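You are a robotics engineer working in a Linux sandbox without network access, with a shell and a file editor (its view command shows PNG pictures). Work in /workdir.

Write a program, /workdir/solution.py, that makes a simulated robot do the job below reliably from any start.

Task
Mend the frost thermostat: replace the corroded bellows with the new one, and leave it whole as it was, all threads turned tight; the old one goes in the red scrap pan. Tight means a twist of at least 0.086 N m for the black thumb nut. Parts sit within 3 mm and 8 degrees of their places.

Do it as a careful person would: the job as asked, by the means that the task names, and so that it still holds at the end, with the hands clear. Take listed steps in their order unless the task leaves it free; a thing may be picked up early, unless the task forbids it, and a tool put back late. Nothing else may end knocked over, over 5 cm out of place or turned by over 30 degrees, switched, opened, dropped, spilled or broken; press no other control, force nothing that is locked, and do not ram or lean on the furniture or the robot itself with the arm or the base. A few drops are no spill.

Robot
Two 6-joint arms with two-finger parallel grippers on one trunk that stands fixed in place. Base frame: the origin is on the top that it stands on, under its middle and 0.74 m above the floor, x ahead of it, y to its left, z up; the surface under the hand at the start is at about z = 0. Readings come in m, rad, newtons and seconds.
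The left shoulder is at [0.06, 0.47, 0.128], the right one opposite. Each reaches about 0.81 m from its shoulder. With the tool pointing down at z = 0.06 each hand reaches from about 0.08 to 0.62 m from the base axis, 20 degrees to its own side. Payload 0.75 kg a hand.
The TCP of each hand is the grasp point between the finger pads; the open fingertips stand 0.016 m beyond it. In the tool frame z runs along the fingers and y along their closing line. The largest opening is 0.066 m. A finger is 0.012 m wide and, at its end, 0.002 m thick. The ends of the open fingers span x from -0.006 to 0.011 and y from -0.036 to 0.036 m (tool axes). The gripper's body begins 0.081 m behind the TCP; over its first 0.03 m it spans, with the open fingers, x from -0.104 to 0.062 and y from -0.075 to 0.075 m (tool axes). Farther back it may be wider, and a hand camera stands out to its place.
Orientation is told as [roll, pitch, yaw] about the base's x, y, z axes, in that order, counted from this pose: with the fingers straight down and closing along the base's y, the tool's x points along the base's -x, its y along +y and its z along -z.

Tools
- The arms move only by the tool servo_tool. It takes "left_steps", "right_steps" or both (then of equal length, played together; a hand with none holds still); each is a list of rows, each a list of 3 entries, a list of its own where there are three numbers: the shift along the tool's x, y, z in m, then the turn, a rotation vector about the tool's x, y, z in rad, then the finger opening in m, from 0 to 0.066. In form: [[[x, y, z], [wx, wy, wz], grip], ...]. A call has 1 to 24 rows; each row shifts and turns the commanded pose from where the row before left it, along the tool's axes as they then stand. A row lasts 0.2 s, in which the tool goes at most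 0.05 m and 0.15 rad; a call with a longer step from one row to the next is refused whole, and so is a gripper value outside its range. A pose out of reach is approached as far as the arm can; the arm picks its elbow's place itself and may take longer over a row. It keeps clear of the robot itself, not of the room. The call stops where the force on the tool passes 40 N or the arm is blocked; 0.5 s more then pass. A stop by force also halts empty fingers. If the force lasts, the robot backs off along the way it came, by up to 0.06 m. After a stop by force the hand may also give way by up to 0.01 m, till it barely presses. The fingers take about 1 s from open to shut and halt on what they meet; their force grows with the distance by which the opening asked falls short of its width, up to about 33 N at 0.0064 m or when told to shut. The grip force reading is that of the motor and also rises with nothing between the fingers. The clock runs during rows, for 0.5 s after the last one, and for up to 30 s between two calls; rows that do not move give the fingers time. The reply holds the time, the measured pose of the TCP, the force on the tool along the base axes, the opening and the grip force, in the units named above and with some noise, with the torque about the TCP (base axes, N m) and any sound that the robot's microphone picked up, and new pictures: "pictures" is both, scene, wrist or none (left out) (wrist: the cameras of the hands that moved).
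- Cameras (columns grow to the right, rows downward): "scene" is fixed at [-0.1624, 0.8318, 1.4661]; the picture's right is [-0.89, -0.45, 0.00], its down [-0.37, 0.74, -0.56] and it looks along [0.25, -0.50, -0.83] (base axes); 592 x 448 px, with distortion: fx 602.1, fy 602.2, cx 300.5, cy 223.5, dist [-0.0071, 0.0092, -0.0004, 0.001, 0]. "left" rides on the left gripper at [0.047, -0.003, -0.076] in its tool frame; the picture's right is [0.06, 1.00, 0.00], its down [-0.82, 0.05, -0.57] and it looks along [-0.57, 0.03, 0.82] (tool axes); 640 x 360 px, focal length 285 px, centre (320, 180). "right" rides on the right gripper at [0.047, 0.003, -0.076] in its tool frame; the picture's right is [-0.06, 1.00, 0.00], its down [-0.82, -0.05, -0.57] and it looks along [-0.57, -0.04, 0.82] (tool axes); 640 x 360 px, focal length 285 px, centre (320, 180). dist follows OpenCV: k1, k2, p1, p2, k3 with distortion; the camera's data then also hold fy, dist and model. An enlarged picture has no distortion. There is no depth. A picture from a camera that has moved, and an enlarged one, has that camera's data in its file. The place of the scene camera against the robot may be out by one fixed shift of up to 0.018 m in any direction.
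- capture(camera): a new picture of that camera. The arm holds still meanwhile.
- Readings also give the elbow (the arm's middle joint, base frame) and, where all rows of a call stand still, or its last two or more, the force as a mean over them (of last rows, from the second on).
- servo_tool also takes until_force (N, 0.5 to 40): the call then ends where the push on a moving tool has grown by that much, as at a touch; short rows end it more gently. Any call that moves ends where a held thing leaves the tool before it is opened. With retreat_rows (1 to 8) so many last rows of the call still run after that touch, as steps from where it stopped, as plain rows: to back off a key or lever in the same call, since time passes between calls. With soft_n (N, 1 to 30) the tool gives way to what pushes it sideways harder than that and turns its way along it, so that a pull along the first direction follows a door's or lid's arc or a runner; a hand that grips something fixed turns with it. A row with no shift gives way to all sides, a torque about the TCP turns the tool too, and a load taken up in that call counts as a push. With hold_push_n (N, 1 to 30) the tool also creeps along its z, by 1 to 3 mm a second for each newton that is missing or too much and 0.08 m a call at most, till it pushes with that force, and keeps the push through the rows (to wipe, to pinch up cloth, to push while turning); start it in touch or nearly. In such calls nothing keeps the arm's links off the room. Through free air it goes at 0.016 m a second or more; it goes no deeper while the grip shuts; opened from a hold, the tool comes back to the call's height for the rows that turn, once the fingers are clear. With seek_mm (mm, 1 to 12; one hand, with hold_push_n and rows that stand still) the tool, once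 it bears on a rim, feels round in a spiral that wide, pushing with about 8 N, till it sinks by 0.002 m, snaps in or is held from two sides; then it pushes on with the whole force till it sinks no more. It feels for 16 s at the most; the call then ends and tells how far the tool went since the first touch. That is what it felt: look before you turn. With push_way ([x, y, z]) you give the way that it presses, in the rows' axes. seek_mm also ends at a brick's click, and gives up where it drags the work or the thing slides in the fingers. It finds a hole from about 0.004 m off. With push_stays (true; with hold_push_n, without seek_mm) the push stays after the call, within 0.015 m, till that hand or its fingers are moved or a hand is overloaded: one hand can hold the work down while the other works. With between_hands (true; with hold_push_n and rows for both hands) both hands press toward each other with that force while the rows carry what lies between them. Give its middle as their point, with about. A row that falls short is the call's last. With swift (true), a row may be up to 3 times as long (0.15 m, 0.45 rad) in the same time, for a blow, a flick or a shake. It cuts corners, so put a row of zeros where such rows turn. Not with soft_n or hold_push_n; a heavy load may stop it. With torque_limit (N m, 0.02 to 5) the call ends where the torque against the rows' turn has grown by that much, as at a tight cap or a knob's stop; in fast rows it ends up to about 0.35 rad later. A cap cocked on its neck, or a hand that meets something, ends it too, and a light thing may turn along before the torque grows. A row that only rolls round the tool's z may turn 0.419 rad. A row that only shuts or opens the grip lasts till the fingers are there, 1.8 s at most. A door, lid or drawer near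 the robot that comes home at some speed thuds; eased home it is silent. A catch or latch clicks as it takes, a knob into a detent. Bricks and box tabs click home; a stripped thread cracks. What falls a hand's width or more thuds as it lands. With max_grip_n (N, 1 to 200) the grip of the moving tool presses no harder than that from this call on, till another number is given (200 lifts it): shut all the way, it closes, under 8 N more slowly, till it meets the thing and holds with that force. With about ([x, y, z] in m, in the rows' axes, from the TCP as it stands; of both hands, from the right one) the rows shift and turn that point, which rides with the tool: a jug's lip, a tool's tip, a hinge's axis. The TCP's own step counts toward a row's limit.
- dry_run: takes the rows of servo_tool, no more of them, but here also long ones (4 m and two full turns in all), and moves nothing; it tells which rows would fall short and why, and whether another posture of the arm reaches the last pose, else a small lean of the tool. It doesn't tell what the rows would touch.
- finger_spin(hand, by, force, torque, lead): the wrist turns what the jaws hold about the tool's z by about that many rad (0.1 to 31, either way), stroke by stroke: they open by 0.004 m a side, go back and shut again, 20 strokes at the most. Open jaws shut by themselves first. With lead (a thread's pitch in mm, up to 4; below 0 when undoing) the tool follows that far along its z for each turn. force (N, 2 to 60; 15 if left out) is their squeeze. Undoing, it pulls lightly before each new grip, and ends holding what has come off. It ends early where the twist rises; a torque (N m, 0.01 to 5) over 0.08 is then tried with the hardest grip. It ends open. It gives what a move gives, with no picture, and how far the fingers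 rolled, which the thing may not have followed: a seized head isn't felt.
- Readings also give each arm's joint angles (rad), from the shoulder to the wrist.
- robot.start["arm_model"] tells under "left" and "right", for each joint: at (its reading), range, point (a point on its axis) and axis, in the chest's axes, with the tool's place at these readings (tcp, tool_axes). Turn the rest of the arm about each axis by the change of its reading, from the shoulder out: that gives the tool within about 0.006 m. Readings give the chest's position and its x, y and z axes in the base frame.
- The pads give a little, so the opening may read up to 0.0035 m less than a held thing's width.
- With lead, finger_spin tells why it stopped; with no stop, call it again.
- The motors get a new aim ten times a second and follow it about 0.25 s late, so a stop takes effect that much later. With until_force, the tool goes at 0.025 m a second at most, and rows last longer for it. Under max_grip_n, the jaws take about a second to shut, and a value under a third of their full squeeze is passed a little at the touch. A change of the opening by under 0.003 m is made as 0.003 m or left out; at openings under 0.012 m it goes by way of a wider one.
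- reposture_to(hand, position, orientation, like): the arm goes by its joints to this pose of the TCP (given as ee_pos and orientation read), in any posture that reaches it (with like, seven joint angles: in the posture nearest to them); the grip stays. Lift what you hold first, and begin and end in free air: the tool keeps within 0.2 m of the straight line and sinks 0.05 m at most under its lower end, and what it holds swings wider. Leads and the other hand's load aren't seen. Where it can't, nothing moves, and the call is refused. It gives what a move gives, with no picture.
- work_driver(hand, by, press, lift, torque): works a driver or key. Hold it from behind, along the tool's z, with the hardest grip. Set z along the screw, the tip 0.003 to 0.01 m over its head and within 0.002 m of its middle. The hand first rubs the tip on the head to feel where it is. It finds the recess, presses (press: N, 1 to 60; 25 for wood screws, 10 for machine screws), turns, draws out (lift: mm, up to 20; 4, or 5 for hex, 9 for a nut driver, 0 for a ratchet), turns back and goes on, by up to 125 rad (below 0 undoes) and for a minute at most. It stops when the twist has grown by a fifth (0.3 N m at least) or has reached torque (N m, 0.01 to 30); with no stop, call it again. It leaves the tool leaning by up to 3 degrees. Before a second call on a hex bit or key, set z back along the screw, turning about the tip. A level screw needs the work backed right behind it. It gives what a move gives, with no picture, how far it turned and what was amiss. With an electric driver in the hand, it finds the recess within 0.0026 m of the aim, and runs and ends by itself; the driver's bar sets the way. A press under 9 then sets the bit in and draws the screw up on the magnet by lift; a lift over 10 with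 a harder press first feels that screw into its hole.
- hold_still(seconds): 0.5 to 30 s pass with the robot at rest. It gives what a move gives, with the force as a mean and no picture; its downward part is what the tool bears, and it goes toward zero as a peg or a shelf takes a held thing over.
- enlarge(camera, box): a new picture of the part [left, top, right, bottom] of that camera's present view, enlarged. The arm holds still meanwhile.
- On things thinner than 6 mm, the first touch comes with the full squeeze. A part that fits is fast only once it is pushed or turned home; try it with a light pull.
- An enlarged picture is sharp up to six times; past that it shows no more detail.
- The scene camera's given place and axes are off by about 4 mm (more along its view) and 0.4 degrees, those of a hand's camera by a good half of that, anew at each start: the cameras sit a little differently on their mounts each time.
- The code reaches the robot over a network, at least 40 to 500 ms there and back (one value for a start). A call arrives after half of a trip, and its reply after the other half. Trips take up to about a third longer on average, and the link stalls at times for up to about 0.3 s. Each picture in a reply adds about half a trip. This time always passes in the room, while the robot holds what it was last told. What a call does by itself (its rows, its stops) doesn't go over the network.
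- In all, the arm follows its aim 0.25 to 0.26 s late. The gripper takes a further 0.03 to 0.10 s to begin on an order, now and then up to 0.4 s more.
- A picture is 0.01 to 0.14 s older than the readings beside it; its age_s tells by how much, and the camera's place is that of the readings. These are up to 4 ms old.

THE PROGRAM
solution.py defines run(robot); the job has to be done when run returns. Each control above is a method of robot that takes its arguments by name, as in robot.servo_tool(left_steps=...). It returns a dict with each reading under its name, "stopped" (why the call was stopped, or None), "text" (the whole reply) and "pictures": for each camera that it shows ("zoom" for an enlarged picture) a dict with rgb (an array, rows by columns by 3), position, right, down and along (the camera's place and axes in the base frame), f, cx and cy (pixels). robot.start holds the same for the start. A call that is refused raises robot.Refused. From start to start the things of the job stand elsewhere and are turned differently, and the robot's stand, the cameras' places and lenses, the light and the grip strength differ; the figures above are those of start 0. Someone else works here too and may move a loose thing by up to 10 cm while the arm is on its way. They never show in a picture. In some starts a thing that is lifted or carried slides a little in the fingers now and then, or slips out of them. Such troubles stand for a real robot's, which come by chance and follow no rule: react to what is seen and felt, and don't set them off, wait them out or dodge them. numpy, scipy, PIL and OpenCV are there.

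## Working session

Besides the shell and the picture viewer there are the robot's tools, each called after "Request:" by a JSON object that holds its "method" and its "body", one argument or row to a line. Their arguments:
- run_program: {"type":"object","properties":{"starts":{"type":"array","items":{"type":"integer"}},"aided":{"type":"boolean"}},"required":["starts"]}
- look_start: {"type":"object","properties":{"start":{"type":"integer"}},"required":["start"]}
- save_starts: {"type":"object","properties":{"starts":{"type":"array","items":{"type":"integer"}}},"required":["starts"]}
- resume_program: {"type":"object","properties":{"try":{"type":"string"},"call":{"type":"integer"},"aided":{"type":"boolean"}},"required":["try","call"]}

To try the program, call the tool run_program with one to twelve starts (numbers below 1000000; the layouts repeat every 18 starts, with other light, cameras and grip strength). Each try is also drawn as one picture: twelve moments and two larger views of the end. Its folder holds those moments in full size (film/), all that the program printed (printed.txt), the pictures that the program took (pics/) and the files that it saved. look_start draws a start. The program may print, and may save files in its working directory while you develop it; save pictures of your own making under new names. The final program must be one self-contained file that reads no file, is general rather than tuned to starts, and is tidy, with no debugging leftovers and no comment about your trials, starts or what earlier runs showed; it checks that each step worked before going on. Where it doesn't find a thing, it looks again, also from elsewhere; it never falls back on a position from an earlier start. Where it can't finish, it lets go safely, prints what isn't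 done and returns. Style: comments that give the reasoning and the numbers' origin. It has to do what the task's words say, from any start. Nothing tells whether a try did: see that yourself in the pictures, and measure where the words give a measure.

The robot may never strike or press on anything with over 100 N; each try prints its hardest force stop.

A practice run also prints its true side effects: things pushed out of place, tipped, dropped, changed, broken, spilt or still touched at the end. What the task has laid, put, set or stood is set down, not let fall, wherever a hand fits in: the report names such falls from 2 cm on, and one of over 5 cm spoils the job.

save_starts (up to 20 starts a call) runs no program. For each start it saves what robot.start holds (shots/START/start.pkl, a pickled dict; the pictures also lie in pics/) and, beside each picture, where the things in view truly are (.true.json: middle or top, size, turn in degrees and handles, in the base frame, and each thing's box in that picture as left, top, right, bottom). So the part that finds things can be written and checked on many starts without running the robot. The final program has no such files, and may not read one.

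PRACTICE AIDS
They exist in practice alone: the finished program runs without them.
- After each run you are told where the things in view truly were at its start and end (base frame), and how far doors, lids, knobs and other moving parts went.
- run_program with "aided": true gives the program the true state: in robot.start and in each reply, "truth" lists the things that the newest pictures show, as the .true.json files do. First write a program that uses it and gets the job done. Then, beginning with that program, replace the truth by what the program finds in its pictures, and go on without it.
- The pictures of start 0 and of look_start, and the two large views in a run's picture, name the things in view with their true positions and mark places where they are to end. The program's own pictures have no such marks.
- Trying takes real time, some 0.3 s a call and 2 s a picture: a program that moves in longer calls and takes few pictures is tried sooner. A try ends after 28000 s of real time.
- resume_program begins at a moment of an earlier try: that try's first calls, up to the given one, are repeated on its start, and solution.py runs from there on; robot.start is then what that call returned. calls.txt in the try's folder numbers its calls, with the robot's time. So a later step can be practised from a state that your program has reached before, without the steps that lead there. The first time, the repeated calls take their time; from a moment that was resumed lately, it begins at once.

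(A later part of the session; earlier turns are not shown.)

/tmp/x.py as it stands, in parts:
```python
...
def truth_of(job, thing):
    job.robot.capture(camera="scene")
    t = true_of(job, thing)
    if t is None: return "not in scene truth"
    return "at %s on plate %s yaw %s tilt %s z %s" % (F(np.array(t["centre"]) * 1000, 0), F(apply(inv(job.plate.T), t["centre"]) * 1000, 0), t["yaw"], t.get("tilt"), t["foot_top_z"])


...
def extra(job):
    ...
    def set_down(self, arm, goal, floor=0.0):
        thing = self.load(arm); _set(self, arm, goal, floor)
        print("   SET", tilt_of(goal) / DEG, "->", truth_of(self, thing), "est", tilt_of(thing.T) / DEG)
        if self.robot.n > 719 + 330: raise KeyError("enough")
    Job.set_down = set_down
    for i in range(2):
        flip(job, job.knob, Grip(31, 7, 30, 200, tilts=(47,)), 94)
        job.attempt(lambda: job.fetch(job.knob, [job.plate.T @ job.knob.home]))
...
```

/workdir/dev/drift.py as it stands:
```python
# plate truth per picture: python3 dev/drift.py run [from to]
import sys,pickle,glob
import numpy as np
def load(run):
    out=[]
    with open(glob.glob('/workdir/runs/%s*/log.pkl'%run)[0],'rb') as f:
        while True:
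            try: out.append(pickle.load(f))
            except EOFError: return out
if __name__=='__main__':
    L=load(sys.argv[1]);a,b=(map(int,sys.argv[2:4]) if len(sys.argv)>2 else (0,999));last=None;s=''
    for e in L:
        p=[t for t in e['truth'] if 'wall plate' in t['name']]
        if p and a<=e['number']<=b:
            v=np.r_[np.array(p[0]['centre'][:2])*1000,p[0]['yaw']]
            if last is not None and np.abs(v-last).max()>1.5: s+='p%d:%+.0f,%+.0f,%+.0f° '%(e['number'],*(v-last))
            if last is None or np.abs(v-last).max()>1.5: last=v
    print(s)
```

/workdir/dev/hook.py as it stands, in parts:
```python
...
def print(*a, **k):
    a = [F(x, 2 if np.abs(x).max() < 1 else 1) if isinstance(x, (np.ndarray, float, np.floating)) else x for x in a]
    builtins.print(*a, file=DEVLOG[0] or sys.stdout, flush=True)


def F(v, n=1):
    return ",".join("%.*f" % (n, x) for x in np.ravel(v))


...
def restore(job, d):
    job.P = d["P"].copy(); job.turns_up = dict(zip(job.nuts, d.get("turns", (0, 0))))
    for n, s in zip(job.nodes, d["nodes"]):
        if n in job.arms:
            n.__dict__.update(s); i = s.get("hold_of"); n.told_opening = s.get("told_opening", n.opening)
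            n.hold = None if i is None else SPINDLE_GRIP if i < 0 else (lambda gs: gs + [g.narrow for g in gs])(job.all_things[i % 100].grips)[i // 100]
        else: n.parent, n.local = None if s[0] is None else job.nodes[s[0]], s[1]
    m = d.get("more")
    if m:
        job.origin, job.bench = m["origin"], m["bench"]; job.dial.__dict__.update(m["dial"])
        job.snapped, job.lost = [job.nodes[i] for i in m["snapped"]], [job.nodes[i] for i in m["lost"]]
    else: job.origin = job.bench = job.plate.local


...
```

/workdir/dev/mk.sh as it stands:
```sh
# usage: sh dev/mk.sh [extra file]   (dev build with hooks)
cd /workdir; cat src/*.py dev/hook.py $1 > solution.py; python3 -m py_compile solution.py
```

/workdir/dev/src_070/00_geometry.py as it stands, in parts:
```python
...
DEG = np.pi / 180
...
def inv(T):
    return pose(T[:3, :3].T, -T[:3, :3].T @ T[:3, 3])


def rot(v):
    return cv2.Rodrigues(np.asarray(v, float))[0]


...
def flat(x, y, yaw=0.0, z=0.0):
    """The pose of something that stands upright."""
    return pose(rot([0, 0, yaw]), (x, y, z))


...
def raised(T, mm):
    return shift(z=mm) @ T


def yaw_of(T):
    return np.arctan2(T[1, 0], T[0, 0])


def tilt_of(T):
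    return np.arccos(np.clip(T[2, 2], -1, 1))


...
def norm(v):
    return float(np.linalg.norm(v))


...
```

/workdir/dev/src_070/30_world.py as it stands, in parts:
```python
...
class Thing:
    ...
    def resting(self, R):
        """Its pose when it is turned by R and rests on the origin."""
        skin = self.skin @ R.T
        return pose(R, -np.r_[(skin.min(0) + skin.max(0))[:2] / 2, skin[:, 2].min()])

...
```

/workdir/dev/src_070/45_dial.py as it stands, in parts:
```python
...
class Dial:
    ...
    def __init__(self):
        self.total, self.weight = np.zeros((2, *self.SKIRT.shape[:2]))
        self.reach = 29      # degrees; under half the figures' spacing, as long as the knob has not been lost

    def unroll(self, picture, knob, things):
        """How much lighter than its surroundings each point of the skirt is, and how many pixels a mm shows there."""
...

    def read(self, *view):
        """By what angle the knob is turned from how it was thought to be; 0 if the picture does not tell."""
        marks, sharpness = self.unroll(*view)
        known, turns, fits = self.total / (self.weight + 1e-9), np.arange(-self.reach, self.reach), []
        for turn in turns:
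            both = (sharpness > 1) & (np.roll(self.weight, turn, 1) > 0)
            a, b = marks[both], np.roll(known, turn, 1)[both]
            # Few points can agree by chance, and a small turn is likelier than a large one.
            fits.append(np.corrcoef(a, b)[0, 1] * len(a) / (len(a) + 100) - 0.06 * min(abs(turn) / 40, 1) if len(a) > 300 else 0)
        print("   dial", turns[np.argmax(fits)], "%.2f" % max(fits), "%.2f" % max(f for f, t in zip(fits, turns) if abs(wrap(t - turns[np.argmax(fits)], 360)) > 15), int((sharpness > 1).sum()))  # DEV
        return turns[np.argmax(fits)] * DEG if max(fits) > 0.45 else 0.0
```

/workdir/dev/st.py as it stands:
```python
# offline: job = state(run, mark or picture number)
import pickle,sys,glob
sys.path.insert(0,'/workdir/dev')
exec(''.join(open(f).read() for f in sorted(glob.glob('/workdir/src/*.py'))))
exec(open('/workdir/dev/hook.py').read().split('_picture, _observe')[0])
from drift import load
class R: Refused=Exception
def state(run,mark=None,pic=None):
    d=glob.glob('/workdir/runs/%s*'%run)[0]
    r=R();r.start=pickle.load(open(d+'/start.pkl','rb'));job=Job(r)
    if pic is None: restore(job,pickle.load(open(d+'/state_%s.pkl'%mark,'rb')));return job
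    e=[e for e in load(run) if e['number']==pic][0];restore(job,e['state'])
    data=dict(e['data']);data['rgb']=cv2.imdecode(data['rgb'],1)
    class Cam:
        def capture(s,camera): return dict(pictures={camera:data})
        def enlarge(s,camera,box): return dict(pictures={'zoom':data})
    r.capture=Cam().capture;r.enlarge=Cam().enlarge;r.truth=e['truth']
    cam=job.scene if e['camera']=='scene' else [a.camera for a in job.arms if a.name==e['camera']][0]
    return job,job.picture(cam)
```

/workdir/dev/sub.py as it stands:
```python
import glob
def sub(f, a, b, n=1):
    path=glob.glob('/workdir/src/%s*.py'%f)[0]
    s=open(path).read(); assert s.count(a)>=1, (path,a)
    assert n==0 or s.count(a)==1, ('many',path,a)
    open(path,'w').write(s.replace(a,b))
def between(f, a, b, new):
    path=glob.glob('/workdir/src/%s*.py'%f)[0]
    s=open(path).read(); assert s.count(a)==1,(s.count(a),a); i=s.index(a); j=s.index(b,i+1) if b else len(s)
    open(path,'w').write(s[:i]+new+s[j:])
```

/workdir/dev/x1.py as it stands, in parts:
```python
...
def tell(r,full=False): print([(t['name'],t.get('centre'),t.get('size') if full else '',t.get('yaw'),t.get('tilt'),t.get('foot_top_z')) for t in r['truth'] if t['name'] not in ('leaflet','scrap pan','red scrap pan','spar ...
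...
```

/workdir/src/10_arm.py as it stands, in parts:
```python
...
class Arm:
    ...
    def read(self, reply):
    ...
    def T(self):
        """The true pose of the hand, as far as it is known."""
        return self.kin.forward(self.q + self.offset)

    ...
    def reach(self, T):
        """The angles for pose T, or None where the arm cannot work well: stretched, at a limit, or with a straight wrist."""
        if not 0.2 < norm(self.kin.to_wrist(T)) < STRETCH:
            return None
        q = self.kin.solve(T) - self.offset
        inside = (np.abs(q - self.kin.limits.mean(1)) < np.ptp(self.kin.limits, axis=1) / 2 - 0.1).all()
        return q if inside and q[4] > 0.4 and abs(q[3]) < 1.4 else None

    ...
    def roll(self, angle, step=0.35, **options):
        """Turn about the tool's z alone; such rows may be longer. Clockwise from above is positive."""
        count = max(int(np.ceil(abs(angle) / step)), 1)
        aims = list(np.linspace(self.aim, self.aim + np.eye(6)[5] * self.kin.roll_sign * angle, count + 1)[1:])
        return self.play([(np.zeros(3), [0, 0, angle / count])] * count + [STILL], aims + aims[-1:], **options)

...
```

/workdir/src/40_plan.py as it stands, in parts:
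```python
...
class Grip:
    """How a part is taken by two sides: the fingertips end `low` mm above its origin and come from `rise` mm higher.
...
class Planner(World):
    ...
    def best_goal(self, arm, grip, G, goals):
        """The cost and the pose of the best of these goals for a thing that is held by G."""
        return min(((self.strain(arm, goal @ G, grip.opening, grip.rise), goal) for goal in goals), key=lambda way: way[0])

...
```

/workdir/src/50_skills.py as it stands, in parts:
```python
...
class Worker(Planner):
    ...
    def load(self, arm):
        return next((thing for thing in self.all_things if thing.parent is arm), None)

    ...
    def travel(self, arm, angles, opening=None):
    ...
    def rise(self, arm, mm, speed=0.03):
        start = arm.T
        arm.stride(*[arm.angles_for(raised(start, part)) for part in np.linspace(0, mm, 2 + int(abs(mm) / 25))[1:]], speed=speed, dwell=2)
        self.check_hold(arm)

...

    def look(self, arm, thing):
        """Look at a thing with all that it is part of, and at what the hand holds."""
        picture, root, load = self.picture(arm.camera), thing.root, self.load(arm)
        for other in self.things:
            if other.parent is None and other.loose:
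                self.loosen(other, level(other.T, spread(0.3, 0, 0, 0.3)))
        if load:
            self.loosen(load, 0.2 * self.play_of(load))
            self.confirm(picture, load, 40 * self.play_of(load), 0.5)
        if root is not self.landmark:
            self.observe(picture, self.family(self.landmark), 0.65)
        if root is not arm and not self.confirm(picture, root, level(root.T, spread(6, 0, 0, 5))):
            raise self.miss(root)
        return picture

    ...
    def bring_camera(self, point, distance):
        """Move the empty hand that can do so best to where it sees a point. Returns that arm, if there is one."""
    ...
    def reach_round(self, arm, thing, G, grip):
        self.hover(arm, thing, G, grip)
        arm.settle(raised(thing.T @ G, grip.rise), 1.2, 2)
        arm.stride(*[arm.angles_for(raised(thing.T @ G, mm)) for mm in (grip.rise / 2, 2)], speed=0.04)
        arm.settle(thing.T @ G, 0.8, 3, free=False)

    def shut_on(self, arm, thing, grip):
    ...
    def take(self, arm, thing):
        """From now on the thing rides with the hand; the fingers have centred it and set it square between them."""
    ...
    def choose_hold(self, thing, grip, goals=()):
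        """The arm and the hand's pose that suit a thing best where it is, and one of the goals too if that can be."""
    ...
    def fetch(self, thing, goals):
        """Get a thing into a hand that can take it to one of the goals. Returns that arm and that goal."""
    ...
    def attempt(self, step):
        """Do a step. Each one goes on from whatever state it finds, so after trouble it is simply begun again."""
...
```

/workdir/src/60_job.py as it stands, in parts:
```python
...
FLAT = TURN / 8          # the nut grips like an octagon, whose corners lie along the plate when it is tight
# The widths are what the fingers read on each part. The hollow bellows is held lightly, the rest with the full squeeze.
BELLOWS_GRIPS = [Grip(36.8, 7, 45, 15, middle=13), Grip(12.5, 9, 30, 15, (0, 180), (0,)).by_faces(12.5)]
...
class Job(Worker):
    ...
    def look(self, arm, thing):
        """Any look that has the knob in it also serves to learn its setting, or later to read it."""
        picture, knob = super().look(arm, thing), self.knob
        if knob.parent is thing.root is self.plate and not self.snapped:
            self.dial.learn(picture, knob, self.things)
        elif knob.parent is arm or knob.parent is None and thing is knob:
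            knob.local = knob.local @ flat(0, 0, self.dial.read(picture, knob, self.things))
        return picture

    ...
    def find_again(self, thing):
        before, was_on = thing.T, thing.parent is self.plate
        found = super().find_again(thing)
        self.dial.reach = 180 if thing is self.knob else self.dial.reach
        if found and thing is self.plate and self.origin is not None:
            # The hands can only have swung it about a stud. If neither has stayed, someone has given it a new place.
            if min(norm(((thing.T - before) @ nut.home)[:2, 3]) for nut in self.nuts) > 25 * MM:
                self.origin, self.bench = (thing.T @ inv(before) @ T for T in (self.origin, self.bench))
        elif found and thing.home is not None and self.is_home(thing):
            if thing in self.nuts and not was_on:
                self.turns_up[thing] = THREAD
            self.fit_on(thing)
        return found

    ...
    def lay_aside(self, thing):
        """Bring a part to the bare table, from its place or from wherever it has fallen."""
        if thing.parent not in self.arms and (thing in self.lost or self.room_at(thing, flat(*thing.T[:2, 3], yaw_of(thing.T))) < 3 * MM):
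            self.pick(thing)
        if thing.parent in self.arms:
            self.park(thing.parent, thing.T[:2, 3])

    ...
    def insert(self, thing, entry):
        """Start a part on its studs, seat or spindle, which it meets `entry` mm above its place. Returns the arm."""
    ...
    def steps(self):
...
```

```bash
cd /workdir; cat > /tmp/k.py <<'EOF'
exec(open('/workdir/dev/st.py').read())
import builtins,os
L=load('074_start414'); d='/workdir/runs/074_start414'
r=R();r.start=pickle.load(open(d+'/start.pkl','rb'));job=Job(r)
for e in L:
    restore(job,e['state'])
    t=[t for t in e['truth'] if 'knob' in t['name']]; p=[t for t in e['truth'] if 'cover' in t['name']]
    k=job.knob
    builtins.print(e['number'],e['call'],e['camera'],'held' if k.parent in job.arms else '    ','est tilt %.0f'%(tilt_of(k.T)/DEG),F(k.T[:3,3]*1000,0),'true',t and (t[0]['tilt'],t[0]['centre']), 'hand tilt',[round(180-tilt_of(a.T)/DEG) for a in job.arms], p and (p[0]['centre'][:2],p[0]['yaw']), F(job.plate.T[:2,3]*1000,0))
EOF
python3 /tmp/k.py | head -60; grep -n -B6 -A6 "TROUBLE" runs/074_start414/dev.txt | cut -c1-170 | head -90
```

```text
1 723 right      est tilt 0 197,39,0 true (0, [0.204, 0.041, 0.01]) hand tilt [13, 47] ([0.123, -0.009], -79.0) 117,-13
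2 731 right held est tilt 94 192,39,39 true (93, [0.206, 0.038, 0.039]) hand tilt [13, 47] ([0.123, -0.009], -79.0) 117,-13
3 735 right      est tilt 0 190,39,0 true (114, [0.206, 0.036, 0.018]) hand tilt [13, 47] ([0.123, -0.009], -79.0) 117,-13
4 739 left      est tilt 0 190,39,0 true (114, [0.206, 0.036, 0.018]) hand tilt [1, 12] ([0.123, -0.009], -79.0) 117,-13
5 740 left      est tilt 111 203,32,21 true (114, [0.206, 0.036, 0.018]) hand tilt [1, 12] ([0.123, -0.009], -79.0) 117,-13
6 746 right      est tilt 111 194,39,21 true (114, [0.206, 0.036, 0.018]) hand tilt [13, 46] ([0.123, -0.009], -79.0) 117,-13
7 748 right      est tilt 111 194,39,21 true (114, [0.206, 0.036, 0.018]) hand tilt [13, 46] ([0.123, -0.009], -79.0) 117,-13
8 752 left      est tilt 111 194,39,21 true (114, [0.206, 0.036, 0.018]) hand tilt [1, 11] ([0.123, -0.009], -79.0) 117,-13
9 753 left      est tilt 111 203,32,21 true (114, [0.206, 0.036, 0.018]) hand tilt [1, 11] ([0.123, -0.009], -79.0) 117,-13
10 757 right      est tilt 111 194,39,21 true (114, [0.206, 0.036, 0.018]) hand tilt [13, 46] ([0.123, -0.009], -79.0) 117,-13
11 759 right      est tilt 111 194,39,21 true (114, [0.206, 0.036, 0.018]) hand tilt [13, 46] ([0.123, -0.009], -79.0) 117,-13
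12 763 left      est tilt 111 194,39,21 true (114, [0.206, 0.036, 0.018]) hand tilt [1, 11] ([0.123, -0.009], -79.0) 117,-13
13 764 left      est tilt 111 208,41,21 true (114, [0.206, 0.036, 0.018]) hand tilt [1, 11] ([0.123, -0.009], -79.0) 117,-13
14 768 right      est tilt 111 193,39,21 true (114, [0.206, 0.036, 0.018]) hand tilt [13, 46] ([0.123, -0.009], -79.0) 117,-13
15 770 right      est tilt 111 193,39,21 true (114, [0.206, 0.036, 0.018]) hand tilt [13, 46] ([0.123, -0.009], -79.0) 117,-13
16 777 right held est tilt 25 195,8,23 true (27, [0.199, 0.013, 0.03]) hand tilt [13, 40] ([0.123, -0.009], -79.0) 117,-13
17 781 right      est tilt 0 194,9,0 true (0, [0.204, 0.013, 0.01]) hand tilt [14, 41] ([0.123, -0.009], -79.0) 117,-13
18 782 right      est tilt 180 206,7,19 true (0, [0.204, 0.013, 0.01]) hand tilt [14, 41] ([0.123, -0.009], -79.0) 117,-13
19 786 right      est tilt 0 197,9,-0 true (0, [0.204, 0.013, 0.01]) hand tilt [14, 1] ([0.123, -0.009], -79.0) 117,-13
20 788 right      est tilt 0 197,9,-0 true (0, [0.204, 0.013, 0.01]) hand tilt [14, 0] ([0.123, -0.009], -79.0) 117,-13
21 797 right held est tilt 0 197,8,18 true (0, [0.203, 0.012, 0.028]) hand tilt [14, 0] ([0.123, -0.009], -79.0) 117,-13
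22 801 right      est tilt 0 196,9,0 true (0, [0.204, 0.013, 0.01]) hand tilt [14, 1] ([0.123, -0.009], -79.0) 117,-13
23 805 right      est tilt 0 196,9,0 true (0, [0.204, 0.013, 0.01]) hand tilt [14, 47] ([0.123, -0.009], -79.0) 117,-13
24 814 right held est tilt 94 190,9,41 true (93, [0.205, 0.011, 0.042]) hand tilt [14, 47] ([0.123, -0.009], -79.0) 116,-13
25 818 right      est tilt 0 190,9,0 true (114, [0.21, 0.009, 0.018]) hand tilt [14, 47] ([0.123, -0.009], -79.0) 117,-13
26 823 left      est tilt 0 190,9,0 true (114, [0.21, 0.009, 0.018]) hand tilt [1, 10] ([0.123, -0.009], -79.0) 117,-13
27 824 left      est tilt 111 207,6,21 true (114, [0.21, 0.009, 0.018]) hand tilt [1, 10] ([0.123, -0.009], -79.0) 117,-13
28 829 right      est tilt 111 196,9,21 true (114, [0.21, 0.009, 0.018]) hand tilt [13, 46] ([0.123, -0.009], -79.0) 117,-13
29 838 right held est tilt 25 195,8,22 true (27, [0.197, 0.013, 0.03]) hand tilt [13, 40] ([0.123, -0.009], -79.0) 117,-13
30 848 right held est tilt 25 187,10,23 true (60, [0.192, 0.014, 0.031]) hand tilt [13, 40] ([0.122, -0.026], -23.0) 117,-13
31 852 right      est tilt 0 192,8,0 true (111, [0.196, 0.026, 0.017]) hand tilt [13, 30] ([0.121, -0.028], -25.0) 117,-13
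32 853 right      est tilt 111 186,28,21 true (111, [0.196, 0.026, 0.017]) hand tilt [13, 30] ([0.121, -0.028], -25.0) 117,-13
33 857 right      est tilt 111 196,14,21 true (111, [0.196, 0.026, 0.017]) hand tilt [13, 20] ([0.121, -0.028], -25.0) 117,-13
34 864 right held est tilt 50 199,5,39 true (51, [0.201, 0.016, 0.045]) hand tilt [14, 40] ([0.121, -0.028], -25.0) 117,-13
35 869 right      est tilt 0 196,7,0 true (0, [0.201, 0.012, 0.01]) hand tilt [14, 41] ([0.121, -0.028], -25.0) 117,-13
36 870 right      est tilt 111 193,-7,21 true (0, [0.201, 0.012, 0.01]) hand tilt [14, 41] ([0.121, -0.028], -25.0) 117,-13
37 874 left      est tilt 180 196,2,19 true (0, [0.201, 0.012, 0.01]) hand tilt [48, 12] ([0.121, -0.028], -25.0) 117,-13
38 876 left      est tilt 180 196,2,19 true (0, [0.201, 0.012, 0.01]) hand tilt [48, 12] ([0.121, -0.028], -25.0) 117,-13
39 877 left      est tilt 0 118,-21,60 true (0, [0.201, 0.012, 0.01]) hand tilt [48, 12] ([0.121, -0.028], -25.0) 117,-13
40 879 left      est tilt 0 194,10,-0 true (0, [0.201, 0.012, 0.01]) hand tilt [0, 12] ([0.121, -0.028], -25.0) 117,-13
41 882 left      est tilt 0 194,10,-0 true (0, [0.201, 0.012, 0.01]) hand tilt [0, 12] ([0.121, -0.028], -25.0) 117,-13
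42 889 left held est tilt 0 193,11,19 true (1, [0.201, 0.012, 0.029]) hand tilt [0, 12] ([0.111, -0.027], -23.0) 117,-13
43 893 left      est tilt 0 191,11,0 true (0, [0.199, 0.012, 0.01]) hand tilt [1, 12] ([0.111, -0.027], -23.0) 117,-13
44 896 left      est tilt 0 192,11,-0 true (0, [0.199, 0.012, 0.01]) hand tilt [0, 12] ([0.111, -0.027], -23.0) 117,-13
45 905 left held est tilt 1 191,12,11 true (1, [0.198, 0.013, 0.021]) hand tilt [1, 12] ([0.111, -0.022], -19.0) 117,-13
46 907 left held est tilt 0 118,-21,79 true (1, [0.126, -0.019, 0.089]) hand tilt [1, 12] ([0.111, -0.022], -19.0) 117,-13
47 909 left held est tilt 0 118,-21,78 true (1, [0.125, -0.019, 0.088]) hand tilt [0, 12] ([0.111, -0.022], -19.0) 117,-13
48 910 left held est tilt 0 118,-21,78 true (1, [0.125, -0.019, 0.088]) hand tilt [0, 12] ([0.111, -0.022], -19.0) 106,-18
49 912 right held est tilt 0 118,-20,76 true (1, [0.125, -0.019, 0.086]) hand tilt [0, 40] ([0.111, -0.022], -19.0) 117,-13
50 913 right held est tilt 0 118,-20,76 true (1, [0.125, -0.019, 0.086]) hand tilt [0, 40] ([0.111, -0.022], -19.0) 112,-20
51 915 left held est tilt 0 118,-20,75 true (1, [0.125, -0.018, 0.085]) hand tilt [0, 11] ([0.111, -0.022], -19.0) 104,-28
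52 917 left held est tilt 1 109,-29,82 true (1, [0.116, -0.027, 0.091]) hand tilt [1, 11] ([0.111, -0.022], -19.0) 104,-25
53 919 left held est tilt 0 112,-27,80 true (0, [0.119, -0.025, 0.089]) hand tilt [0, 11] ([0.111, -0.022], -19.0) 104,-25
54 924 left held est tilt 0 112,-28,63 true (6, [0.119, -0.026, 0.072]) hand tilt [0, 11] ([0.111, -0.022], -19.0) 104,-25
55 932 left      est tilt 0 111,-28,59 true (0, [0.118, -0.025, 0.067]) hand tilt [0, 11] ([0.111, -0.022], -19.0) 104,-25
15-  p5 c740 l knob 0.97 n=272 d=-0.3,0.0,-0.2 0.0 e -12,3,36 68
16-   SET 94.0 -> at 206,36,18 on plate -30,97,18 yaw 84.0 tilt 114 z [-0.015, 0.05] est 111.1
17-FLIPPED 0.35 at 206,36,18 on plate -30,97,18 yaw 84.0 tilt 114 z [-0.015, 0.05] 111.1
18-  p6 c746 r thermo 0.88 n=114 d=-0.1,-0.2,-0.2 0.1 e -6,-4,-0 -0
19-  p6 c746 r knob FAIL 0.52 n=135 d=0.0,-0.0,0.0 0.0 e -12,3,36 68
20-  p6 c746 r knob FAIL 0.47 n=124 d=0.0,-0.0,0.0 0.0 e -12,3,36 68
21:   TROUBLE the knob is not where it was
22-     rank knob 1.08 0.89 b0.16 t111 194,39,21 | 0.72 0.54 b0.16 t111 196,41,21 | 0.71 0.59 b0.11 t111 193,37,21 51
23-     rank knob 1.08 0.89 b0.16 t111 194,39,21 | 0.64 0.52 b0.12 t180 198,36,19 | 0.55 0.39 b0.16 t111 194,36,21 8
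24-     rank knob 1.28 0.96 b0.16 t111 194,39,21 | 0.77 0.50 b0.12 t180 198,36,19 2
25-  p9 c753 l knob 0.96 n=272 d=-0.2,0.0,-0.2 0.0 e -12,3,36 68
26-  p10 c757 r thermo 0.89 n=116 d=0.1,-0.1,-0.1 0.0 e -6,-4,-0 -0
27-  p10 c757 r knob FAIL 0.54 n=132 d=0.0,-0.0,0.0 0.0 e -12,3,36 68
28-  p10 c757 r knob FAIL 0.38 n=123 d=0.0,-0.0,0.0 0.0 e -12,3,36 68
29:   TROUBLE the knob is not where it was
30-     rank knob 0.70 0.55 b0.10 t111 193,37,21 | 0.48 0.36 b0.09 t111 206,35,21 | 0.45 0.31 b0.09 t111 194,39,21 14
31-     rank knob 1.07 0.89 b0.16 t111 194,39,21 | 0.70 0.59 b0.11 t111 193,37,21 | 0.62 0.50 b0.12 t180 197,35,19 51
32-     rank knob 1.07 0.89 b0.16 t111 194,39,21 | 0.62 0.50 b0.12 t180 197,36,19 | 0.53 0.37 b0.15 t111 197,40,21 8
33-     rank knob 1.30 0.96 b0.16 t111 193,39,21 | 0.75 0.49 b0.12 t180 197,36,19 2
34-  p13 c764 l knob 0.97 n=271 d=-0.2,0.0,-0.2 0.0 e -13,3,36 67
35-  p14 c768 r thermo 0.82 n=106 d=-0.2,0.1,-0.1 0.0 e -6,-4,-0 -0
--
85-   hover -4.0,1.2,3.0 -0.22,-0.18,0.74 -0.0,-1.2,-0.6,0.1,0.3,0.3
86-   shut knob 0.0310
87-  p29 c838 r knob 0.80 n=108 d=0.5,0.0,-0.6 0.1 e -2,-5,14 -46
88-   dial 112 0.53 0.51 646
89-   [843] servo_tool None | 
90-     lower -> 143.8,-49.1,173.6 -46.1,-19.1,68.9 F 12.0,1.5,-4.6
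91:   TROUBLE something is in the way of the knob
92-   [846] reposture_to None | 
93-  p30 c848 r knob FAIL 0.35 n=115 d=0.0,-0.0,0.0 0.0 e -5,-4,24 45
94-  p30 c848 r knob 0.61 n=179 d=-2.1,-4.8,-3.3 10.8 e -8,-3,19 46
95-   dial -1 0.16 0.11 2144
96-     lower -> 1.4,-2.1,1.8 -0.99,-0.42,-0.39 F 3.7,1.4,16.1
97-     rank knob 1.14 0.94 b0.14 t111 196,14,21 | 0.71 0.61 b0.10 t111 195,17,21 | 0.66 0.48 b0.13 t111 195,16,21 53
--
110-     rank knob 1.08 0.92 b0.10 t0 195,7,0 | 1.02 0.88 b0.08 t180 196,1,19 | 0.98 0.88 b0.06 t111 198,-5,21 8
111-     rank knob 1.42 0.90 b0.08 t180 196,1,19 | 1.41 0.96 b0.10 t0 195,8,0 | 1.27 0.95 b0.06 t111 198,-3,21 5
112-  p36 c870 r knob 0.90 n=244 d=0.1,-0.8,2.1 0.2 e -5,-10,19 -21
113-   SET 50.0 -> at 201,12,10 on plate -8,88,10 yaw -159.0 tilt 0 z [0.0, 0.019] est 180.0
114-  p37 c874 l knob FAIL 0.33 n=92 d=0.0,-0.0,0.0 0.0 e -5,-10,19 -21
115-  p37 c874 l knob FAIL 0.31 n=83 d=0.0,-0.0,0.0 0.0 e -5,-10,19 -21
116:   TROUBLE the knob is not where it was
117-     rank knob 1.13 0.96 b0.11 t0 195,10,-0 | 0.42 0.32 b0.10 t180 199,6,19 | 0.40 0.30 b0.10 t0 118,-21,60 3
118-     rank knob 1.13 0.96 b0.11 t0 194,10,-0 | 0.43 0.33 b0.10 t180 200,7,19 | 0.40 0.30 b0.10 t0 118,-21,60 3
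119-     rank knob 1.40 0.98 b0.11 t0 194,10,-0 1
120-  p39 c877 l knob 0.98 n=504 d=0.2,0.6,-2.2 0.4 e -7,-2,-0 159
121-  p40 c879 l knob 0.99 n=182 d=0.5,-1.0,0.7 0.2 e -7,-2,-0 159
122-   dial -159 0.71 0.53 2051
--
138-   shut knob 0.0306
139-  p45 c905 l knob 0.97 n=160 d=-0.5,0.3,-0.3 0.8 e -8,-1,-1 0
140-   dial 1 0.81 0.55 1281
141-  p46 c907 l knob 0.90 n=160 d=0.1,-0.0,-0.1 0.3 e -8,-2,-0 1
142-  p46 c907 l thermo FAIL 0.09 n=65 d=0.0,-0.0,0.0 0.0 e 6,9,0 -59
143-  p46 c907 l thermo FAIL 0.20 n=59 d=0.0,-0.0,0.0 0.0 e 6,9,0 -59
144:   TROUBLE the thermostat is not where it was
145-     rank thermostat 1.00 0.87 b0.06 t0 103,-24,-0 | 0.20 0.10 b0.10 t0 108,-15,0 | 0.17 0.03 b0.07 t0 106,-18,-0 3
146-     rank thermostat 1.00 0.87 b0.06 t0 103,-24,-0 | 0.21 0.10 b0.10 t0 103,-16,0 | 0.16 0.06 b0.07 t0 92,-14,-0 3
147-     rank thermostat 1.18 0.83 b0.06 t0 103,-24,-0 1
148-  p48 c910 l thermo FAIL 0.50 n=447 d=0.0,0.0,0.0 0.0 e -8,-2,-0 180
149-     rank thermostat 1.07 0.92 b0.08 t0 106,-28,0 | 1.02 0.88 b0.07 t0 106,-28,0 | 0.33 0.23 b0.06 t0 149,-42,0 7
150-     rank thermostat 1.08 0.94 b0.08 t0 105,-28,0 | 1.02 0.88 b0.07 t0 105,-28,0 | 0.34 0.23 b0.07 t0 149,-43,0 6
```

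```bash
cd /workdir; cat > /tmp/e.py <<'EOF'
import sys; sys.path.insert(0,'/workdir/dev')
from sub import *
sub('45','''        self.reach = 29      # degrees; under half the figures' spacing, as long as the knob has not been lost
''','')
sub('45','''    def read(self, *view):
        """By what angle the knob is turned from how it was thought to be; 0 if the picture does not tell."""''','''    def read(self, reach, *view):
        """By what angle the knob is turned from how it was thought to be, up to `reach` degrees; 0 if the picture does not tell."""''')
sub('45','np.arange(-self.reach, self.reach)','np.arange(-reach, reach)')
sub('60','''    def look(self, arm, thing):
        """Any look that has the knob in it also serves to learn its setting, or later to read it."""''','''    def look(self, arm, thing, reach=29):
        """Any look at the knob also serves to learn its setting, or later to read it; mostly within half the figures' spacing."""''')
sub('60','''        elif knob.parent is arm or knob.parent is None and thing is knob:
            knob.local = knob.local @ flat(0, 0, self.dial.read(picture, knob, self.things))''','''        elif (knob.parent is arm or knob.parent is None and thing is knob) and tilt_of(knob.T) < LEGIBLE:
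            knob.local = knob.local @ flat(0, 0, self.dial.read(reach, picture, knob, self.things))''')
sub('60','''        self.dial.reach = 180 if thing is self.knob else self.dial.reach
''','''        arm = found and thing is self.knob and tilt_of(thing.T) < LEGIBLE and self.bring_camera(thing.T[:3, 3], 0.18)
        if arm:
            self.look(arm, thing, 180)       # it may have turned by any angle
''')
sub('60','''# The widths are what''','''LEGIBLE = 35 * DEG       # on a knob that leans further the figures are not read
# The widths are what''')
sub('50','''        thing = self.load(arm)
        self.travel(arm, arm.reach(raised(goal @ inv(thing.local), 18)))
        self.look(arm, thing)
''','''        thing = self.load(arm)
        G = inv(thing.local)
        self.travel(arm, arm.reach(raised(goal @ G, 18)))
        self.look(arm, thing)
        goal = goal @ flat(0, 0, yaw_of(G @ thing.local) * thing.is_round)       # if that has turned in the hand, the hand need not
''')
EOF
python3 /tmp/e.py; sed -i 's/; job.dial.__dict__.update(m\["dial"\])/; job.dial.__dict__.update(m["dial"])/' dev/hook.py
cat > dev/s3.py <<'EOF'
RESUME, FIRST, LAST = ("070_start414", "15"), 6, 6
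def flip(job, thing, grip, angle, height):
    arm, G = job.choose_hold(thing, grip)
    job.reach_round(arm, thing, G, grip); job.shut_on(arm, thing, grip); job.take(arm, thing); job.rise(arm, 20)
    G = inv(thing.local); axis = np.cross(-G[:3, 2], [0, 0, 1])
    rest = raised(thing.resting(rot(axis / norm(axis) * angle * DEG)), height)
    cost, goal = job.best_goal(arm, arm.hold, G, [flat(0.22, 0.06, t * DEG) @ rest for t in range(0, 360, 15)])
    job.set_down(arm, goal)
    print("FLIPPED", cost, truth_of(job, thing), tilt_of(thing.T) / DEG)
def extra(job):
    _set = Job.set_down
    def set_down(self, arm, goal, floor=0.0):
        thing = self.load(arm); _set(self, arm, goal, floor)
        print("   SET", tilt_of(goal) / DEG, "->", truth_of(self, thing), "est", tilt_of(thing.T) / DEG)
        if self.robot.n > 719 + 330: raise KeyError("enough")
    Job.set_down = set_down
    for i in range(2):
        flip(job, job.knob, Grip(31, 7, 30, 200, tilts=(47,)), 94, 14 + 8 * i)
        job.attempt(lambda: job.fetch(job.knob, [job.plate.T @ job.knob.home]))
        job.lay_aside(job.knob)
    for what, step in job.steps()[15:]:
        print("STEP", what); job.attempt(step)
    job.attempt(job.stand_down)
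EOF
(echo SEED=1; cat dev/stress.py dev/s3.py) > /tmp/x.py; sh dev/mk.sh /tmp/x.py
```

```text
(no output)
```

Request:
{"method": "resume_program", "body": {
  "try": "070_start414",
  "call": 719,
  "aided": true
}}

```text
start 414: the program ran to its end; ended at 1682 s after 140 calls; force stops 0; side effects: none; picture: runs/075_start414/film.png
truly, at the start (base frame, m): thermostat wall plate middle [0.13, 0.006, 0.025], turned -73.0 degrees; new bellows middle [0.194, 0.198, 0.015], turned -117.0 degrees; vented cover middle [0.13, 0.006, 0.034], turned -73.0 degrees; temperature knob middle [0.132, -0.002, 0.067], turned -73.0 degrees; red scrap pan top [0.18, -0.158, 0.004], turned 83.0 degrees; leaflet middle [0.571, 0.02, 0.133], turned -109.0 degrees; scrap pan middle [0.18, -0.158, 0.015], turned 83.0 degrees; spares tray middle [0.194, 0.198, 0.012], turned -117.0 degrees
truly, at the end (base frame, m): thermostat wall plate middle [0.124, -0.009, 0.025], turned -78.0 degrees; vented cover middle [0.124, -0.009, 0.034], turned -78.0 degrees; temperature knob middle [0.125, -0.016, 0.067], turned -80.0 degrees; corroded bellows middle [0.182, -0.163, 0.015], turned -126.0 degrees; red scrap pan top [0.182, -0.164, 0.004], turned 85.0 degrees; spares tray middle [0.194, 0.198, 0.012], turned -117.0 degrees; scrap pan middle [0.182, -0.164, 0.015], turned 85.0 degrees
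```

```bash
cd /workdir; grep -E "DROP|FLIP|SET|CYCLE|heard|Error|TROUBLE|END|insert|shut|truth|dial" runs/075_start414/dev.txt | cut -c1-190
```

```text
   dial 0 0.69 -0.16 930
   shut knob 0.0308
   SET 94.0 -> at 227,50,17 on plate -40,120,17 yaw 67.0 tilt 111 z [-0.011, 0.046] est 111.1
FLIPPED 0.40 at 227,50,17 on plate -40,120,17 yaw 67.0 tilt 111 z [-0.011, 0.046] 111.1
   shut knob 0.0301
   dial -21 0.53 -0.02 605
   dial 94 0.74 0.50 2182
   SET 25.1 -> at 199,15,10 on plate -10,85,10 yaw -136.0 tilt 0 z [0.0, 0.019] est 0.19
   dial 0 0.79 -0.15 2006
   dial 0 0.80 -0.16 2054
   shut knob 0.0301
   dial 0 0.83 -0.14 1301
   dial 0 0.80 -0.15 2060
   SET 0.00 -> at 199,16,10 on plate -11,86,10 yaw -136.0 tilt 0 z [0.0, 0.019] est 0.01
   dial 0 0.72 -0.18 1103
   shut knob 0.0304
   SET 94.0 -> at 263,6,17 on plate 12,146,17 yaw 77.0 tilt 111 z [-0.011, 0.046] est 111.1
FLIPPED 0.40 at 263,6,17 on plate 12,146,17 yaw 77.0 tilt 111 z [-0.011, 0.046] 111.1
   shut knob 0.0301
   dial 19 0.48 -0.09 810
   dial -123 0.62 0.59 2173
   SET 25.1 -> at 201,9,10 on plate -4,86,10 yaw 55.0 tilt 0 z [0.0, 0.019] est 0.03
   dial 0 0.75 -0.19 2044
   shut knob 0.0306
   dial 1 0.77 -0.17 1227
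   dial -1 0.80 -0.19 2046
   SET 0.00 -> at 215,9,10 on plate -1,100,10 yaw -36.0 tilt 0 z [0.0, 0.019] est 0.02
   dial 0 0.80 -0.18 2056
   shut knob 0.0306
   dial 0 0.82 -0.18 1264
   dial 0 0.84 -0.19 1257
   dial 0 0.84 -0.19 1252
   dial -1 0.78 -0.19 1252
   insert -0.12,0.08,0.31 1.1,1.4,-1.0 F 0.4,-6.9,9.0
   [855] servo_tool None | heard: snap
   press 26 -1.9 0.0,-9.0,28.7 heard: snap
END calls 859 pictures 31 real 362
```

```bash
cd /workdir; python3 - <<'EOF'
s=open('/workdir/dev/s3.py').read()
s=s.replace('''        flip(job, job.knob, Grip(31, 7, 30, 200, tilts=(47,)), 94, 14 + 8 * i)
''','''        flip(job, job.knob, Grip(31, 7, 30, 200, tilts=(47,)), 94, 0)
        job.attempt(lambda: flip(job, job.knob, Grip(41.3, 0, 30, 200, tilts=(), middle=3, steep=(120,)), 165, 0))
''').replace('range(2)','range(1)')
open('/workdir/dev/s3.py','w').write(s)
EOF
(echo SEED=1; cat dev/stress.py dev/s3.py) > /tmp/x.py; sh dev/mk.sh /tmp/x.py
```

```text
(no output)
```

Request:
{"method": "resume_program", "body": {
  "try": "070_start414",
  "call": 719,
  "aided": true
}}

```text
start 414: the program ran to its end; ended at 1689 s after 142 calls; force stops 0; side effects: none; picture: runs/076_start414/film.png
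truly, at the start (base frame, m): thermostat wall plate middle [0.13, 0.006, 0.025], turned -73.0 degrees; new bellows middle [0.194, 0.198, 0.015], turned -117.0 degrees; vented cover middle [0.13, 0.006, 0.034], turned -73.0 degrees; temperature knob middle [0.132, -0.002, 0.067], turned -73.0 degrees; red scrap pan top [0.18, -0.158, 0.004], turned 83.0 degrees; leaflet middle [0.571, 0.02, 0.133], turned -109.0 degrees; scrap pan middle [0.18, -0.158, 0.015], turned 83.0 degrees; spares tray middle [0.194, 0.198, 0.012], turned -117.0 degrees
truly, at the end (base frame, m): thermostat wall plate middle [0.123, -0.012, 0.025], turned -78.0 degrees; switch bridge middle [0.125, -0.02, 0.05], turned -79.0 degrees; vented cover middle [0.123, -0.012, 0.034], turned -78.0 degrees; temperature knob middle [0.125, -0.02, 0.067], turned 102.0 degrees; corroded bellows middle [0.182, -0.163, 0.015], turned -126.0 degrees; red scrap pan top [0.182, -0.164, 0.004], turned 85.0 degrees; spares tray middle [0.194, 0.198, 0.012], turned -117.0 degrees; scrap pan middle [0.182, -0.164, 0.015], turned 85.0 degrees
```

```bash
cd /workdir; grep -E "DROP|FLIP|SET|CYCLE|heard|Error|TROUBLE|END|insert|shut|truth|dial" runs/076_start414/dev.txt | cut -c1-190
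```

```text
   dial 0 0.68 -0.16 1255
   shut knob 0.0308
   SET 94.0 -> at 230,61,18 on plate -49,126,18 yaw 70.0 tilt 114 z [-0.015, 0.05] est 111.1
FLIPPED 0.42 at 230,61,18 on plate -49,126,18 yaw 70.0 tilt 114 z [-0.015, 0.05] 111.1
   shut knob 0.0428
   SET 165.0 -> at 231,59,10 on plate -47,126,10 yaw 132.0 tilt 180 z [0.0, 0.019] est 180.0
FLIPPED 0.27 at 231,59,10 on plate -47,126,10 yaw 132.0 tilt 180 z [0.0, 0.019] 180.0
   shut knob 0.0428
   SET 111.0 -> at 170,25,10 on plate -25,58,10 yaw -31.0 tilt 180 z [0.0, 0.019] est 179.9
   shut knob 0.0428
   SET 111.0 -> at 199,7,18 on plate -1,84,18 yaw -173.0 tilt 114 z [-0.015, 0.05] est 111.0
   shut knob 0.0308
   dial 9 0.59 0.58 2166
   SET 38.4 -> at 203,13,10 on plate -7,90,10 yaw -3.0 tilt 0 z [0.0, 0.019] est 0.02
   dial 0 0.69 -0.19 2061
   dial 1 0.70 -0.19 2056
   shut knob 0.0306
   dial 0 0.64 -0.18 1219
   dial 0 0.70 -0.19 2070
   SET 0.00 -> at 203,13,10 on plate -6,90,10 yaw -3.0 tilt 0 z [0.0, 0.019] est 0.01
   dial 0 0.72 -0.20 2073
   shut knob 0.0306
   dial 0 0.68 -0.19 1254
   dial 0 0.66 -0.19 1257
   dial 0 0.65 -0.19 1258
   dial 0 0.65 -0.18 1260
   insert 0.6,0.2,2.1 -0.03,-0.09,0.12 F 0.9,3.5,4.5
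   [857] servo_tool None | heard: snap
   press 31 -1.3 -3.6,-3.2,27.5 heard: snap
END calls 861 pictures 32 real 359
```

```bash
cd /workdir; grep -n -B3 "dial" runs/076_start414/dev.txt | sed -n 1,30p | cut -c1-120; cat > /tmp/k.py <<'EOF'
exec(open('/workdir/dev/st.py').read())
import builtins,os
print=lambda *a,**k:None
for run in ('076_start414','075_start414','074_start414'):
  L=load(run); d='/workdir/runs/'+run
  r=R();r.start=pickle.load(open(d+'/start.pkl','rb'));job=Job(r)
  for e in L:
    restore(job,e['state']); k=job.knob
    if e['zoom'] or e['camera']=='scene' or k.parent is not None or tilt_of(k.T)>0.2: continue
    t=[t for t in e['truth'] if 'knob' in t['name']]
    if not t or t[0]['tilt']>5: continue
    data=dict(e['data']);data['rgb']=cv2.imdecode(data['rgb'],1); r.capture=lambda camera:dict(pictures={camera:data})
    arm=[a for a in job.arms if a.name==e['camera']][0]
    try: pic=Worker.look(job,arm,k)
    except Trouble: continue
    k.local=flat(*k.T[:2,3],t[0]['yaw']*DEG)
    marks,sharp=job.dial.unroll(pic,k,job.things); known=job.dial.total/(job.dial.weight+1e-9)
    def corr(marks,known,turn):
        both=(sharp>1)&(np.roll(job.dial.weight,turn,1)>0)
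        return np.corrcoef(marks[both],np.roll(known,turn,1)[both])[0,1]
    fine=max(range(-8,9),key=lambda t:corr(marks,known,t))
    k2=known-np.mean([np.roll(known,60*i,1) for i in range(6)],0)
    builtins.print(run,e['number'],fine,'%.1f'%sharp.max(),F([corr(marks,known,fine+60*i) for i in range(6)],2),'|',F([corr(marks,k2,fine+60*i) for i in range(6)],2))
EOF
OMP_NUM_THREADS=1 python3 /tmp/k.py
```

```text
1-MARK 6 call 720 t 1411.5
2-  p1 c723 r thermo 0.68 n=139 d=0.4,0.2,0.2 0.6 e -6,-4,-0 -0
3-  p1 c723 r knob 0.99 n=178 d=-0.6,2.8,-0.5 0.2 e -6,-4,-0 0
4:   dial 0 0.68 -0.16 1255
--
61-  p21 c811 r knob 0.98 n=515 d=-0.0,0.1,-0.2 0.1 e -7,-3,0 171
62-  p22 c814 l thermo 0.87 n=102 d=-0.1,0.6,-0.5 0.4 e -7,-3,-0 1
63-  p22 c814 l knob 0.98 n=147 d=-0.5,0.4,0.2 0.1 e -7,-3,0 171
64:   dial 9 0.59 0.58 2166
65-   SET 38.4 -> at 203,13,10 on plate -7,90,10 yaw -3.0 tilt 0 z [0.0, 0.019] est 0.02
66-  p23 c818 r knob 0.99 n=186 d=0.1,-0.8,0.6 0.1 e -7,-3,0 180
67:   dial 0 0.69 -0.19 2061
68-   hover 6.8,-1.4,10.1 0.94,-0.07,0.11 0.1,-1.2,-0.5,-0.1,0.2,0.0
69-  p24 c820 r knob 0.99 n=184 d=-0.2,-0.0,0.1 0.0 e -7,-3,0 180
70:   dial 1 0.70 -0.19 2056
71-   hover -0.2,1.0,3.9 0.31,-0.14,0.85 0.2,-1.4,-0.7,-0.2,0.4,0.2
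72-   shut knob 0.0306
73-  p25 c828 r knob 0.94 n=158 d=0.5,0.2,-0.6 0.8 e -7,-3,0 -179
74:   dial 0 0.64 -0.18 1219
75-     lower -> -0.3,-2.2,-0.3 -0.48,0.17,0.07 F 2.3,6.1,9.0
76-  p26 c832 r knob 0.99 n=177 d=-0.6,0.2,0.3 0.0 e -6,-3,0 -179
77:   dial 0 0.70 -0.19 2070
78-   SET 0.00 -> at 203,13,10 on plate -6,90,10 yaw -3.0 tilt 0 z [0.0, 0.019] est 0.01
79-STEP put the knob back
80-  p27 c835 r knob 0.99 n=175 d=0.1,0.2,-0.0 0.1 e -6,-3,0 -179
81:   dial 0 0.72 -0.20 2073
82-   hover 1.2,-0.1,-1.9 0.04,0.15,-0.22 0.2,-1.4,-0.3,-0.0,-0.3,0.4
83-   shut knob 0.0306
84-  p28 c841 r knob 0.97 n=161 d=0.8,0.3,-0.6 0.8 e -7,-2,0 -179
85:   dial 0 0.68 -0.19 1254
076_start414 1 0 2.7 0.78,0.59,0.59,0.58,0.59,0.66 | 0.37,-0.04,-0.27,-0.09,-0.02,-0.05
076_start414 20 0 2.0 0.82,0.50,0.39,0.53,0.48,0.57 | 0.30,-0.04,-0.15,0.08,-0.10,-0.08
076_start414 22 1 1.7 0.65,0.43,0.45,0.58,0.56,0.54 | 0.28,-0.29,-0.37,0.02,0.13,0.11
076_start414 23 0 2.3 0.95,0.62,0.59,0.71,0.51,0.60 | 0.70,0.06,-0.25,-0.24,-0.39,-0.03
076_start414 24 0 2.3 0.96,0.61,0.59,0.73,0.54,0.59 | 0.73,0.06,-0.24,-0.24,-0.43,-0.05
076_start414 26 0 2.2 0.95,0.60,0.57,0.71,0.55,0.60 | 0.72,0.06,-0.26,-0.25,-0.41,-0.03
076_start414 27 0 2.2 0.94,0.60,0.57,0.73,0.54,0.60 | 0.70,0.04,-0.26,-0.22,-0.40,-0.03
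075_start414 1 -1 2.6 0.82,0.57,0.61,0.56,0.46,0.60 | 0.48,0.01,-0.17,-0.06,-0.29,-0.15
075_start414 7 0 2.3 0.90,0.62,0.77,0.63,0.52,0.69 | 0.69,0.05,-0.27,-0.17,-0.39,-0.13
075_start414 9 -1 1.7 0.83,0.55,0.47,0.51,0.42,0.54 | 0.52,0.14,-0.03,-0.17,-0.43,-0.17
075_start414 10 0 2.3 0.82,0.56,0.48,0.67,0.44,0.54 | 0.15,0.06,0.02,0.33,-0.29,-0.36
075_start414 11 0 2.3 0.84,0.53,0.44,0.67,0.43,0.49 | 0.20,0.01,-0.04,0.36,-0.27,-0.31
075_start414 13 -1 2.2 0.79,0.52,0.44,0.64,0.44,0.47 | 0.16,0.02,-0.01,0.32,-0.23,-0.31
075_start414 14 0 2.5 0.79,0.55,0.52,0.54,0.42,0.59 | 0.43,-0.02,-0.26,0.04,-0.24,-0.13
075_start414 20 0 2.1 0.78,0.51,0.43,0.61,0.53,0.57 | 0.30,0.00,-0.11,0.15,-0.16,-0.19
075_start414 22 1 1.7 0.68,0.47,0.47,0.65,0.50,0.49 | 0.13,-0.35,-0.16,0.27,0.05,-0.00
075_start414 23 1 2.3 0.76,0.49,0.49,0.61,0.56,0.56 | 0.40,-0.28,-0.38,-0.02,0.06,0.10
075_start414 25 2 2.3 0.81,0.51,0.51,0.55,0.51,0.56 | 0.49,-0.21,-0.36,-0.11,-0.03,0.11
075_start414 26 1 2.2 0.81,0.48,0.48,0.63,0.55,0.55 | 0.57,-0.25,-0.40,-0.16,-0.00,0.11
074_start414 1 0 2.6 0.82,0.58,0.65,0.57,0.48,0.64 | 0.46,-0.00,-0.14,-0.07,-0.28,-0.12
074_start414 17 -2 2.5 0.74,0.52,0.58,0.56,0.46,0.53 | 0.54,-0.03,-0.16,-0.08,-0.42,-0.13
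074_start414 19 0 2.1 0.90,0.54,0.44,0.68,0.44,0.51 | 0.26,-0.01,-0.07,0.34,-0.25,-0.29
074_start414 20 0 2.2 0.89,0.53,0.42,0.68,0.60,0.65 | 0.16,-0.36,-0.26,0.30,0.13,-0.02
074_start414 22 0 2.2 0.87,0.53,0.41,0.69,0.58,0.62 | 0.16,-0.34,-0.26,0.32,0.11,-0.04
074_start414 23 0 2.5 0.80,0.60,0.60,0.59,0.56,0.64 | 0.40,0.00,-0.25,-0.07,-0.08,-0.15
074_start414 35 0 1.8 0.85,0.49,0.47,0.66,0.58,0.63 | 0.05,-0.39,-0.19,0.29,0.16,0.00
074_start414 40 0 2.3 0.84,0.53,0.44,0.61,0.38,0.50 | 0.24,0.06,0.00,0.27,-0.33,-0.31
074_start414 41 0 2.3 0.93,0.54,0.52,0.69,0.53,0.55 | 0.67,-0.17,-0.37,-0.15,-0.12,0.04
074_start414 43 1 2.3 0.92,0.53,0.50,0.67,0.53,0.55 | 0.67,-0.18,-0.39,-0.17,-0.09,0.04
074_start414 44 1 2.3 0.90,0.54,0.56,0.68,0.54,0.57 | 0.67,-0.24,-0.40,-0.18,-0.08,0.08
```

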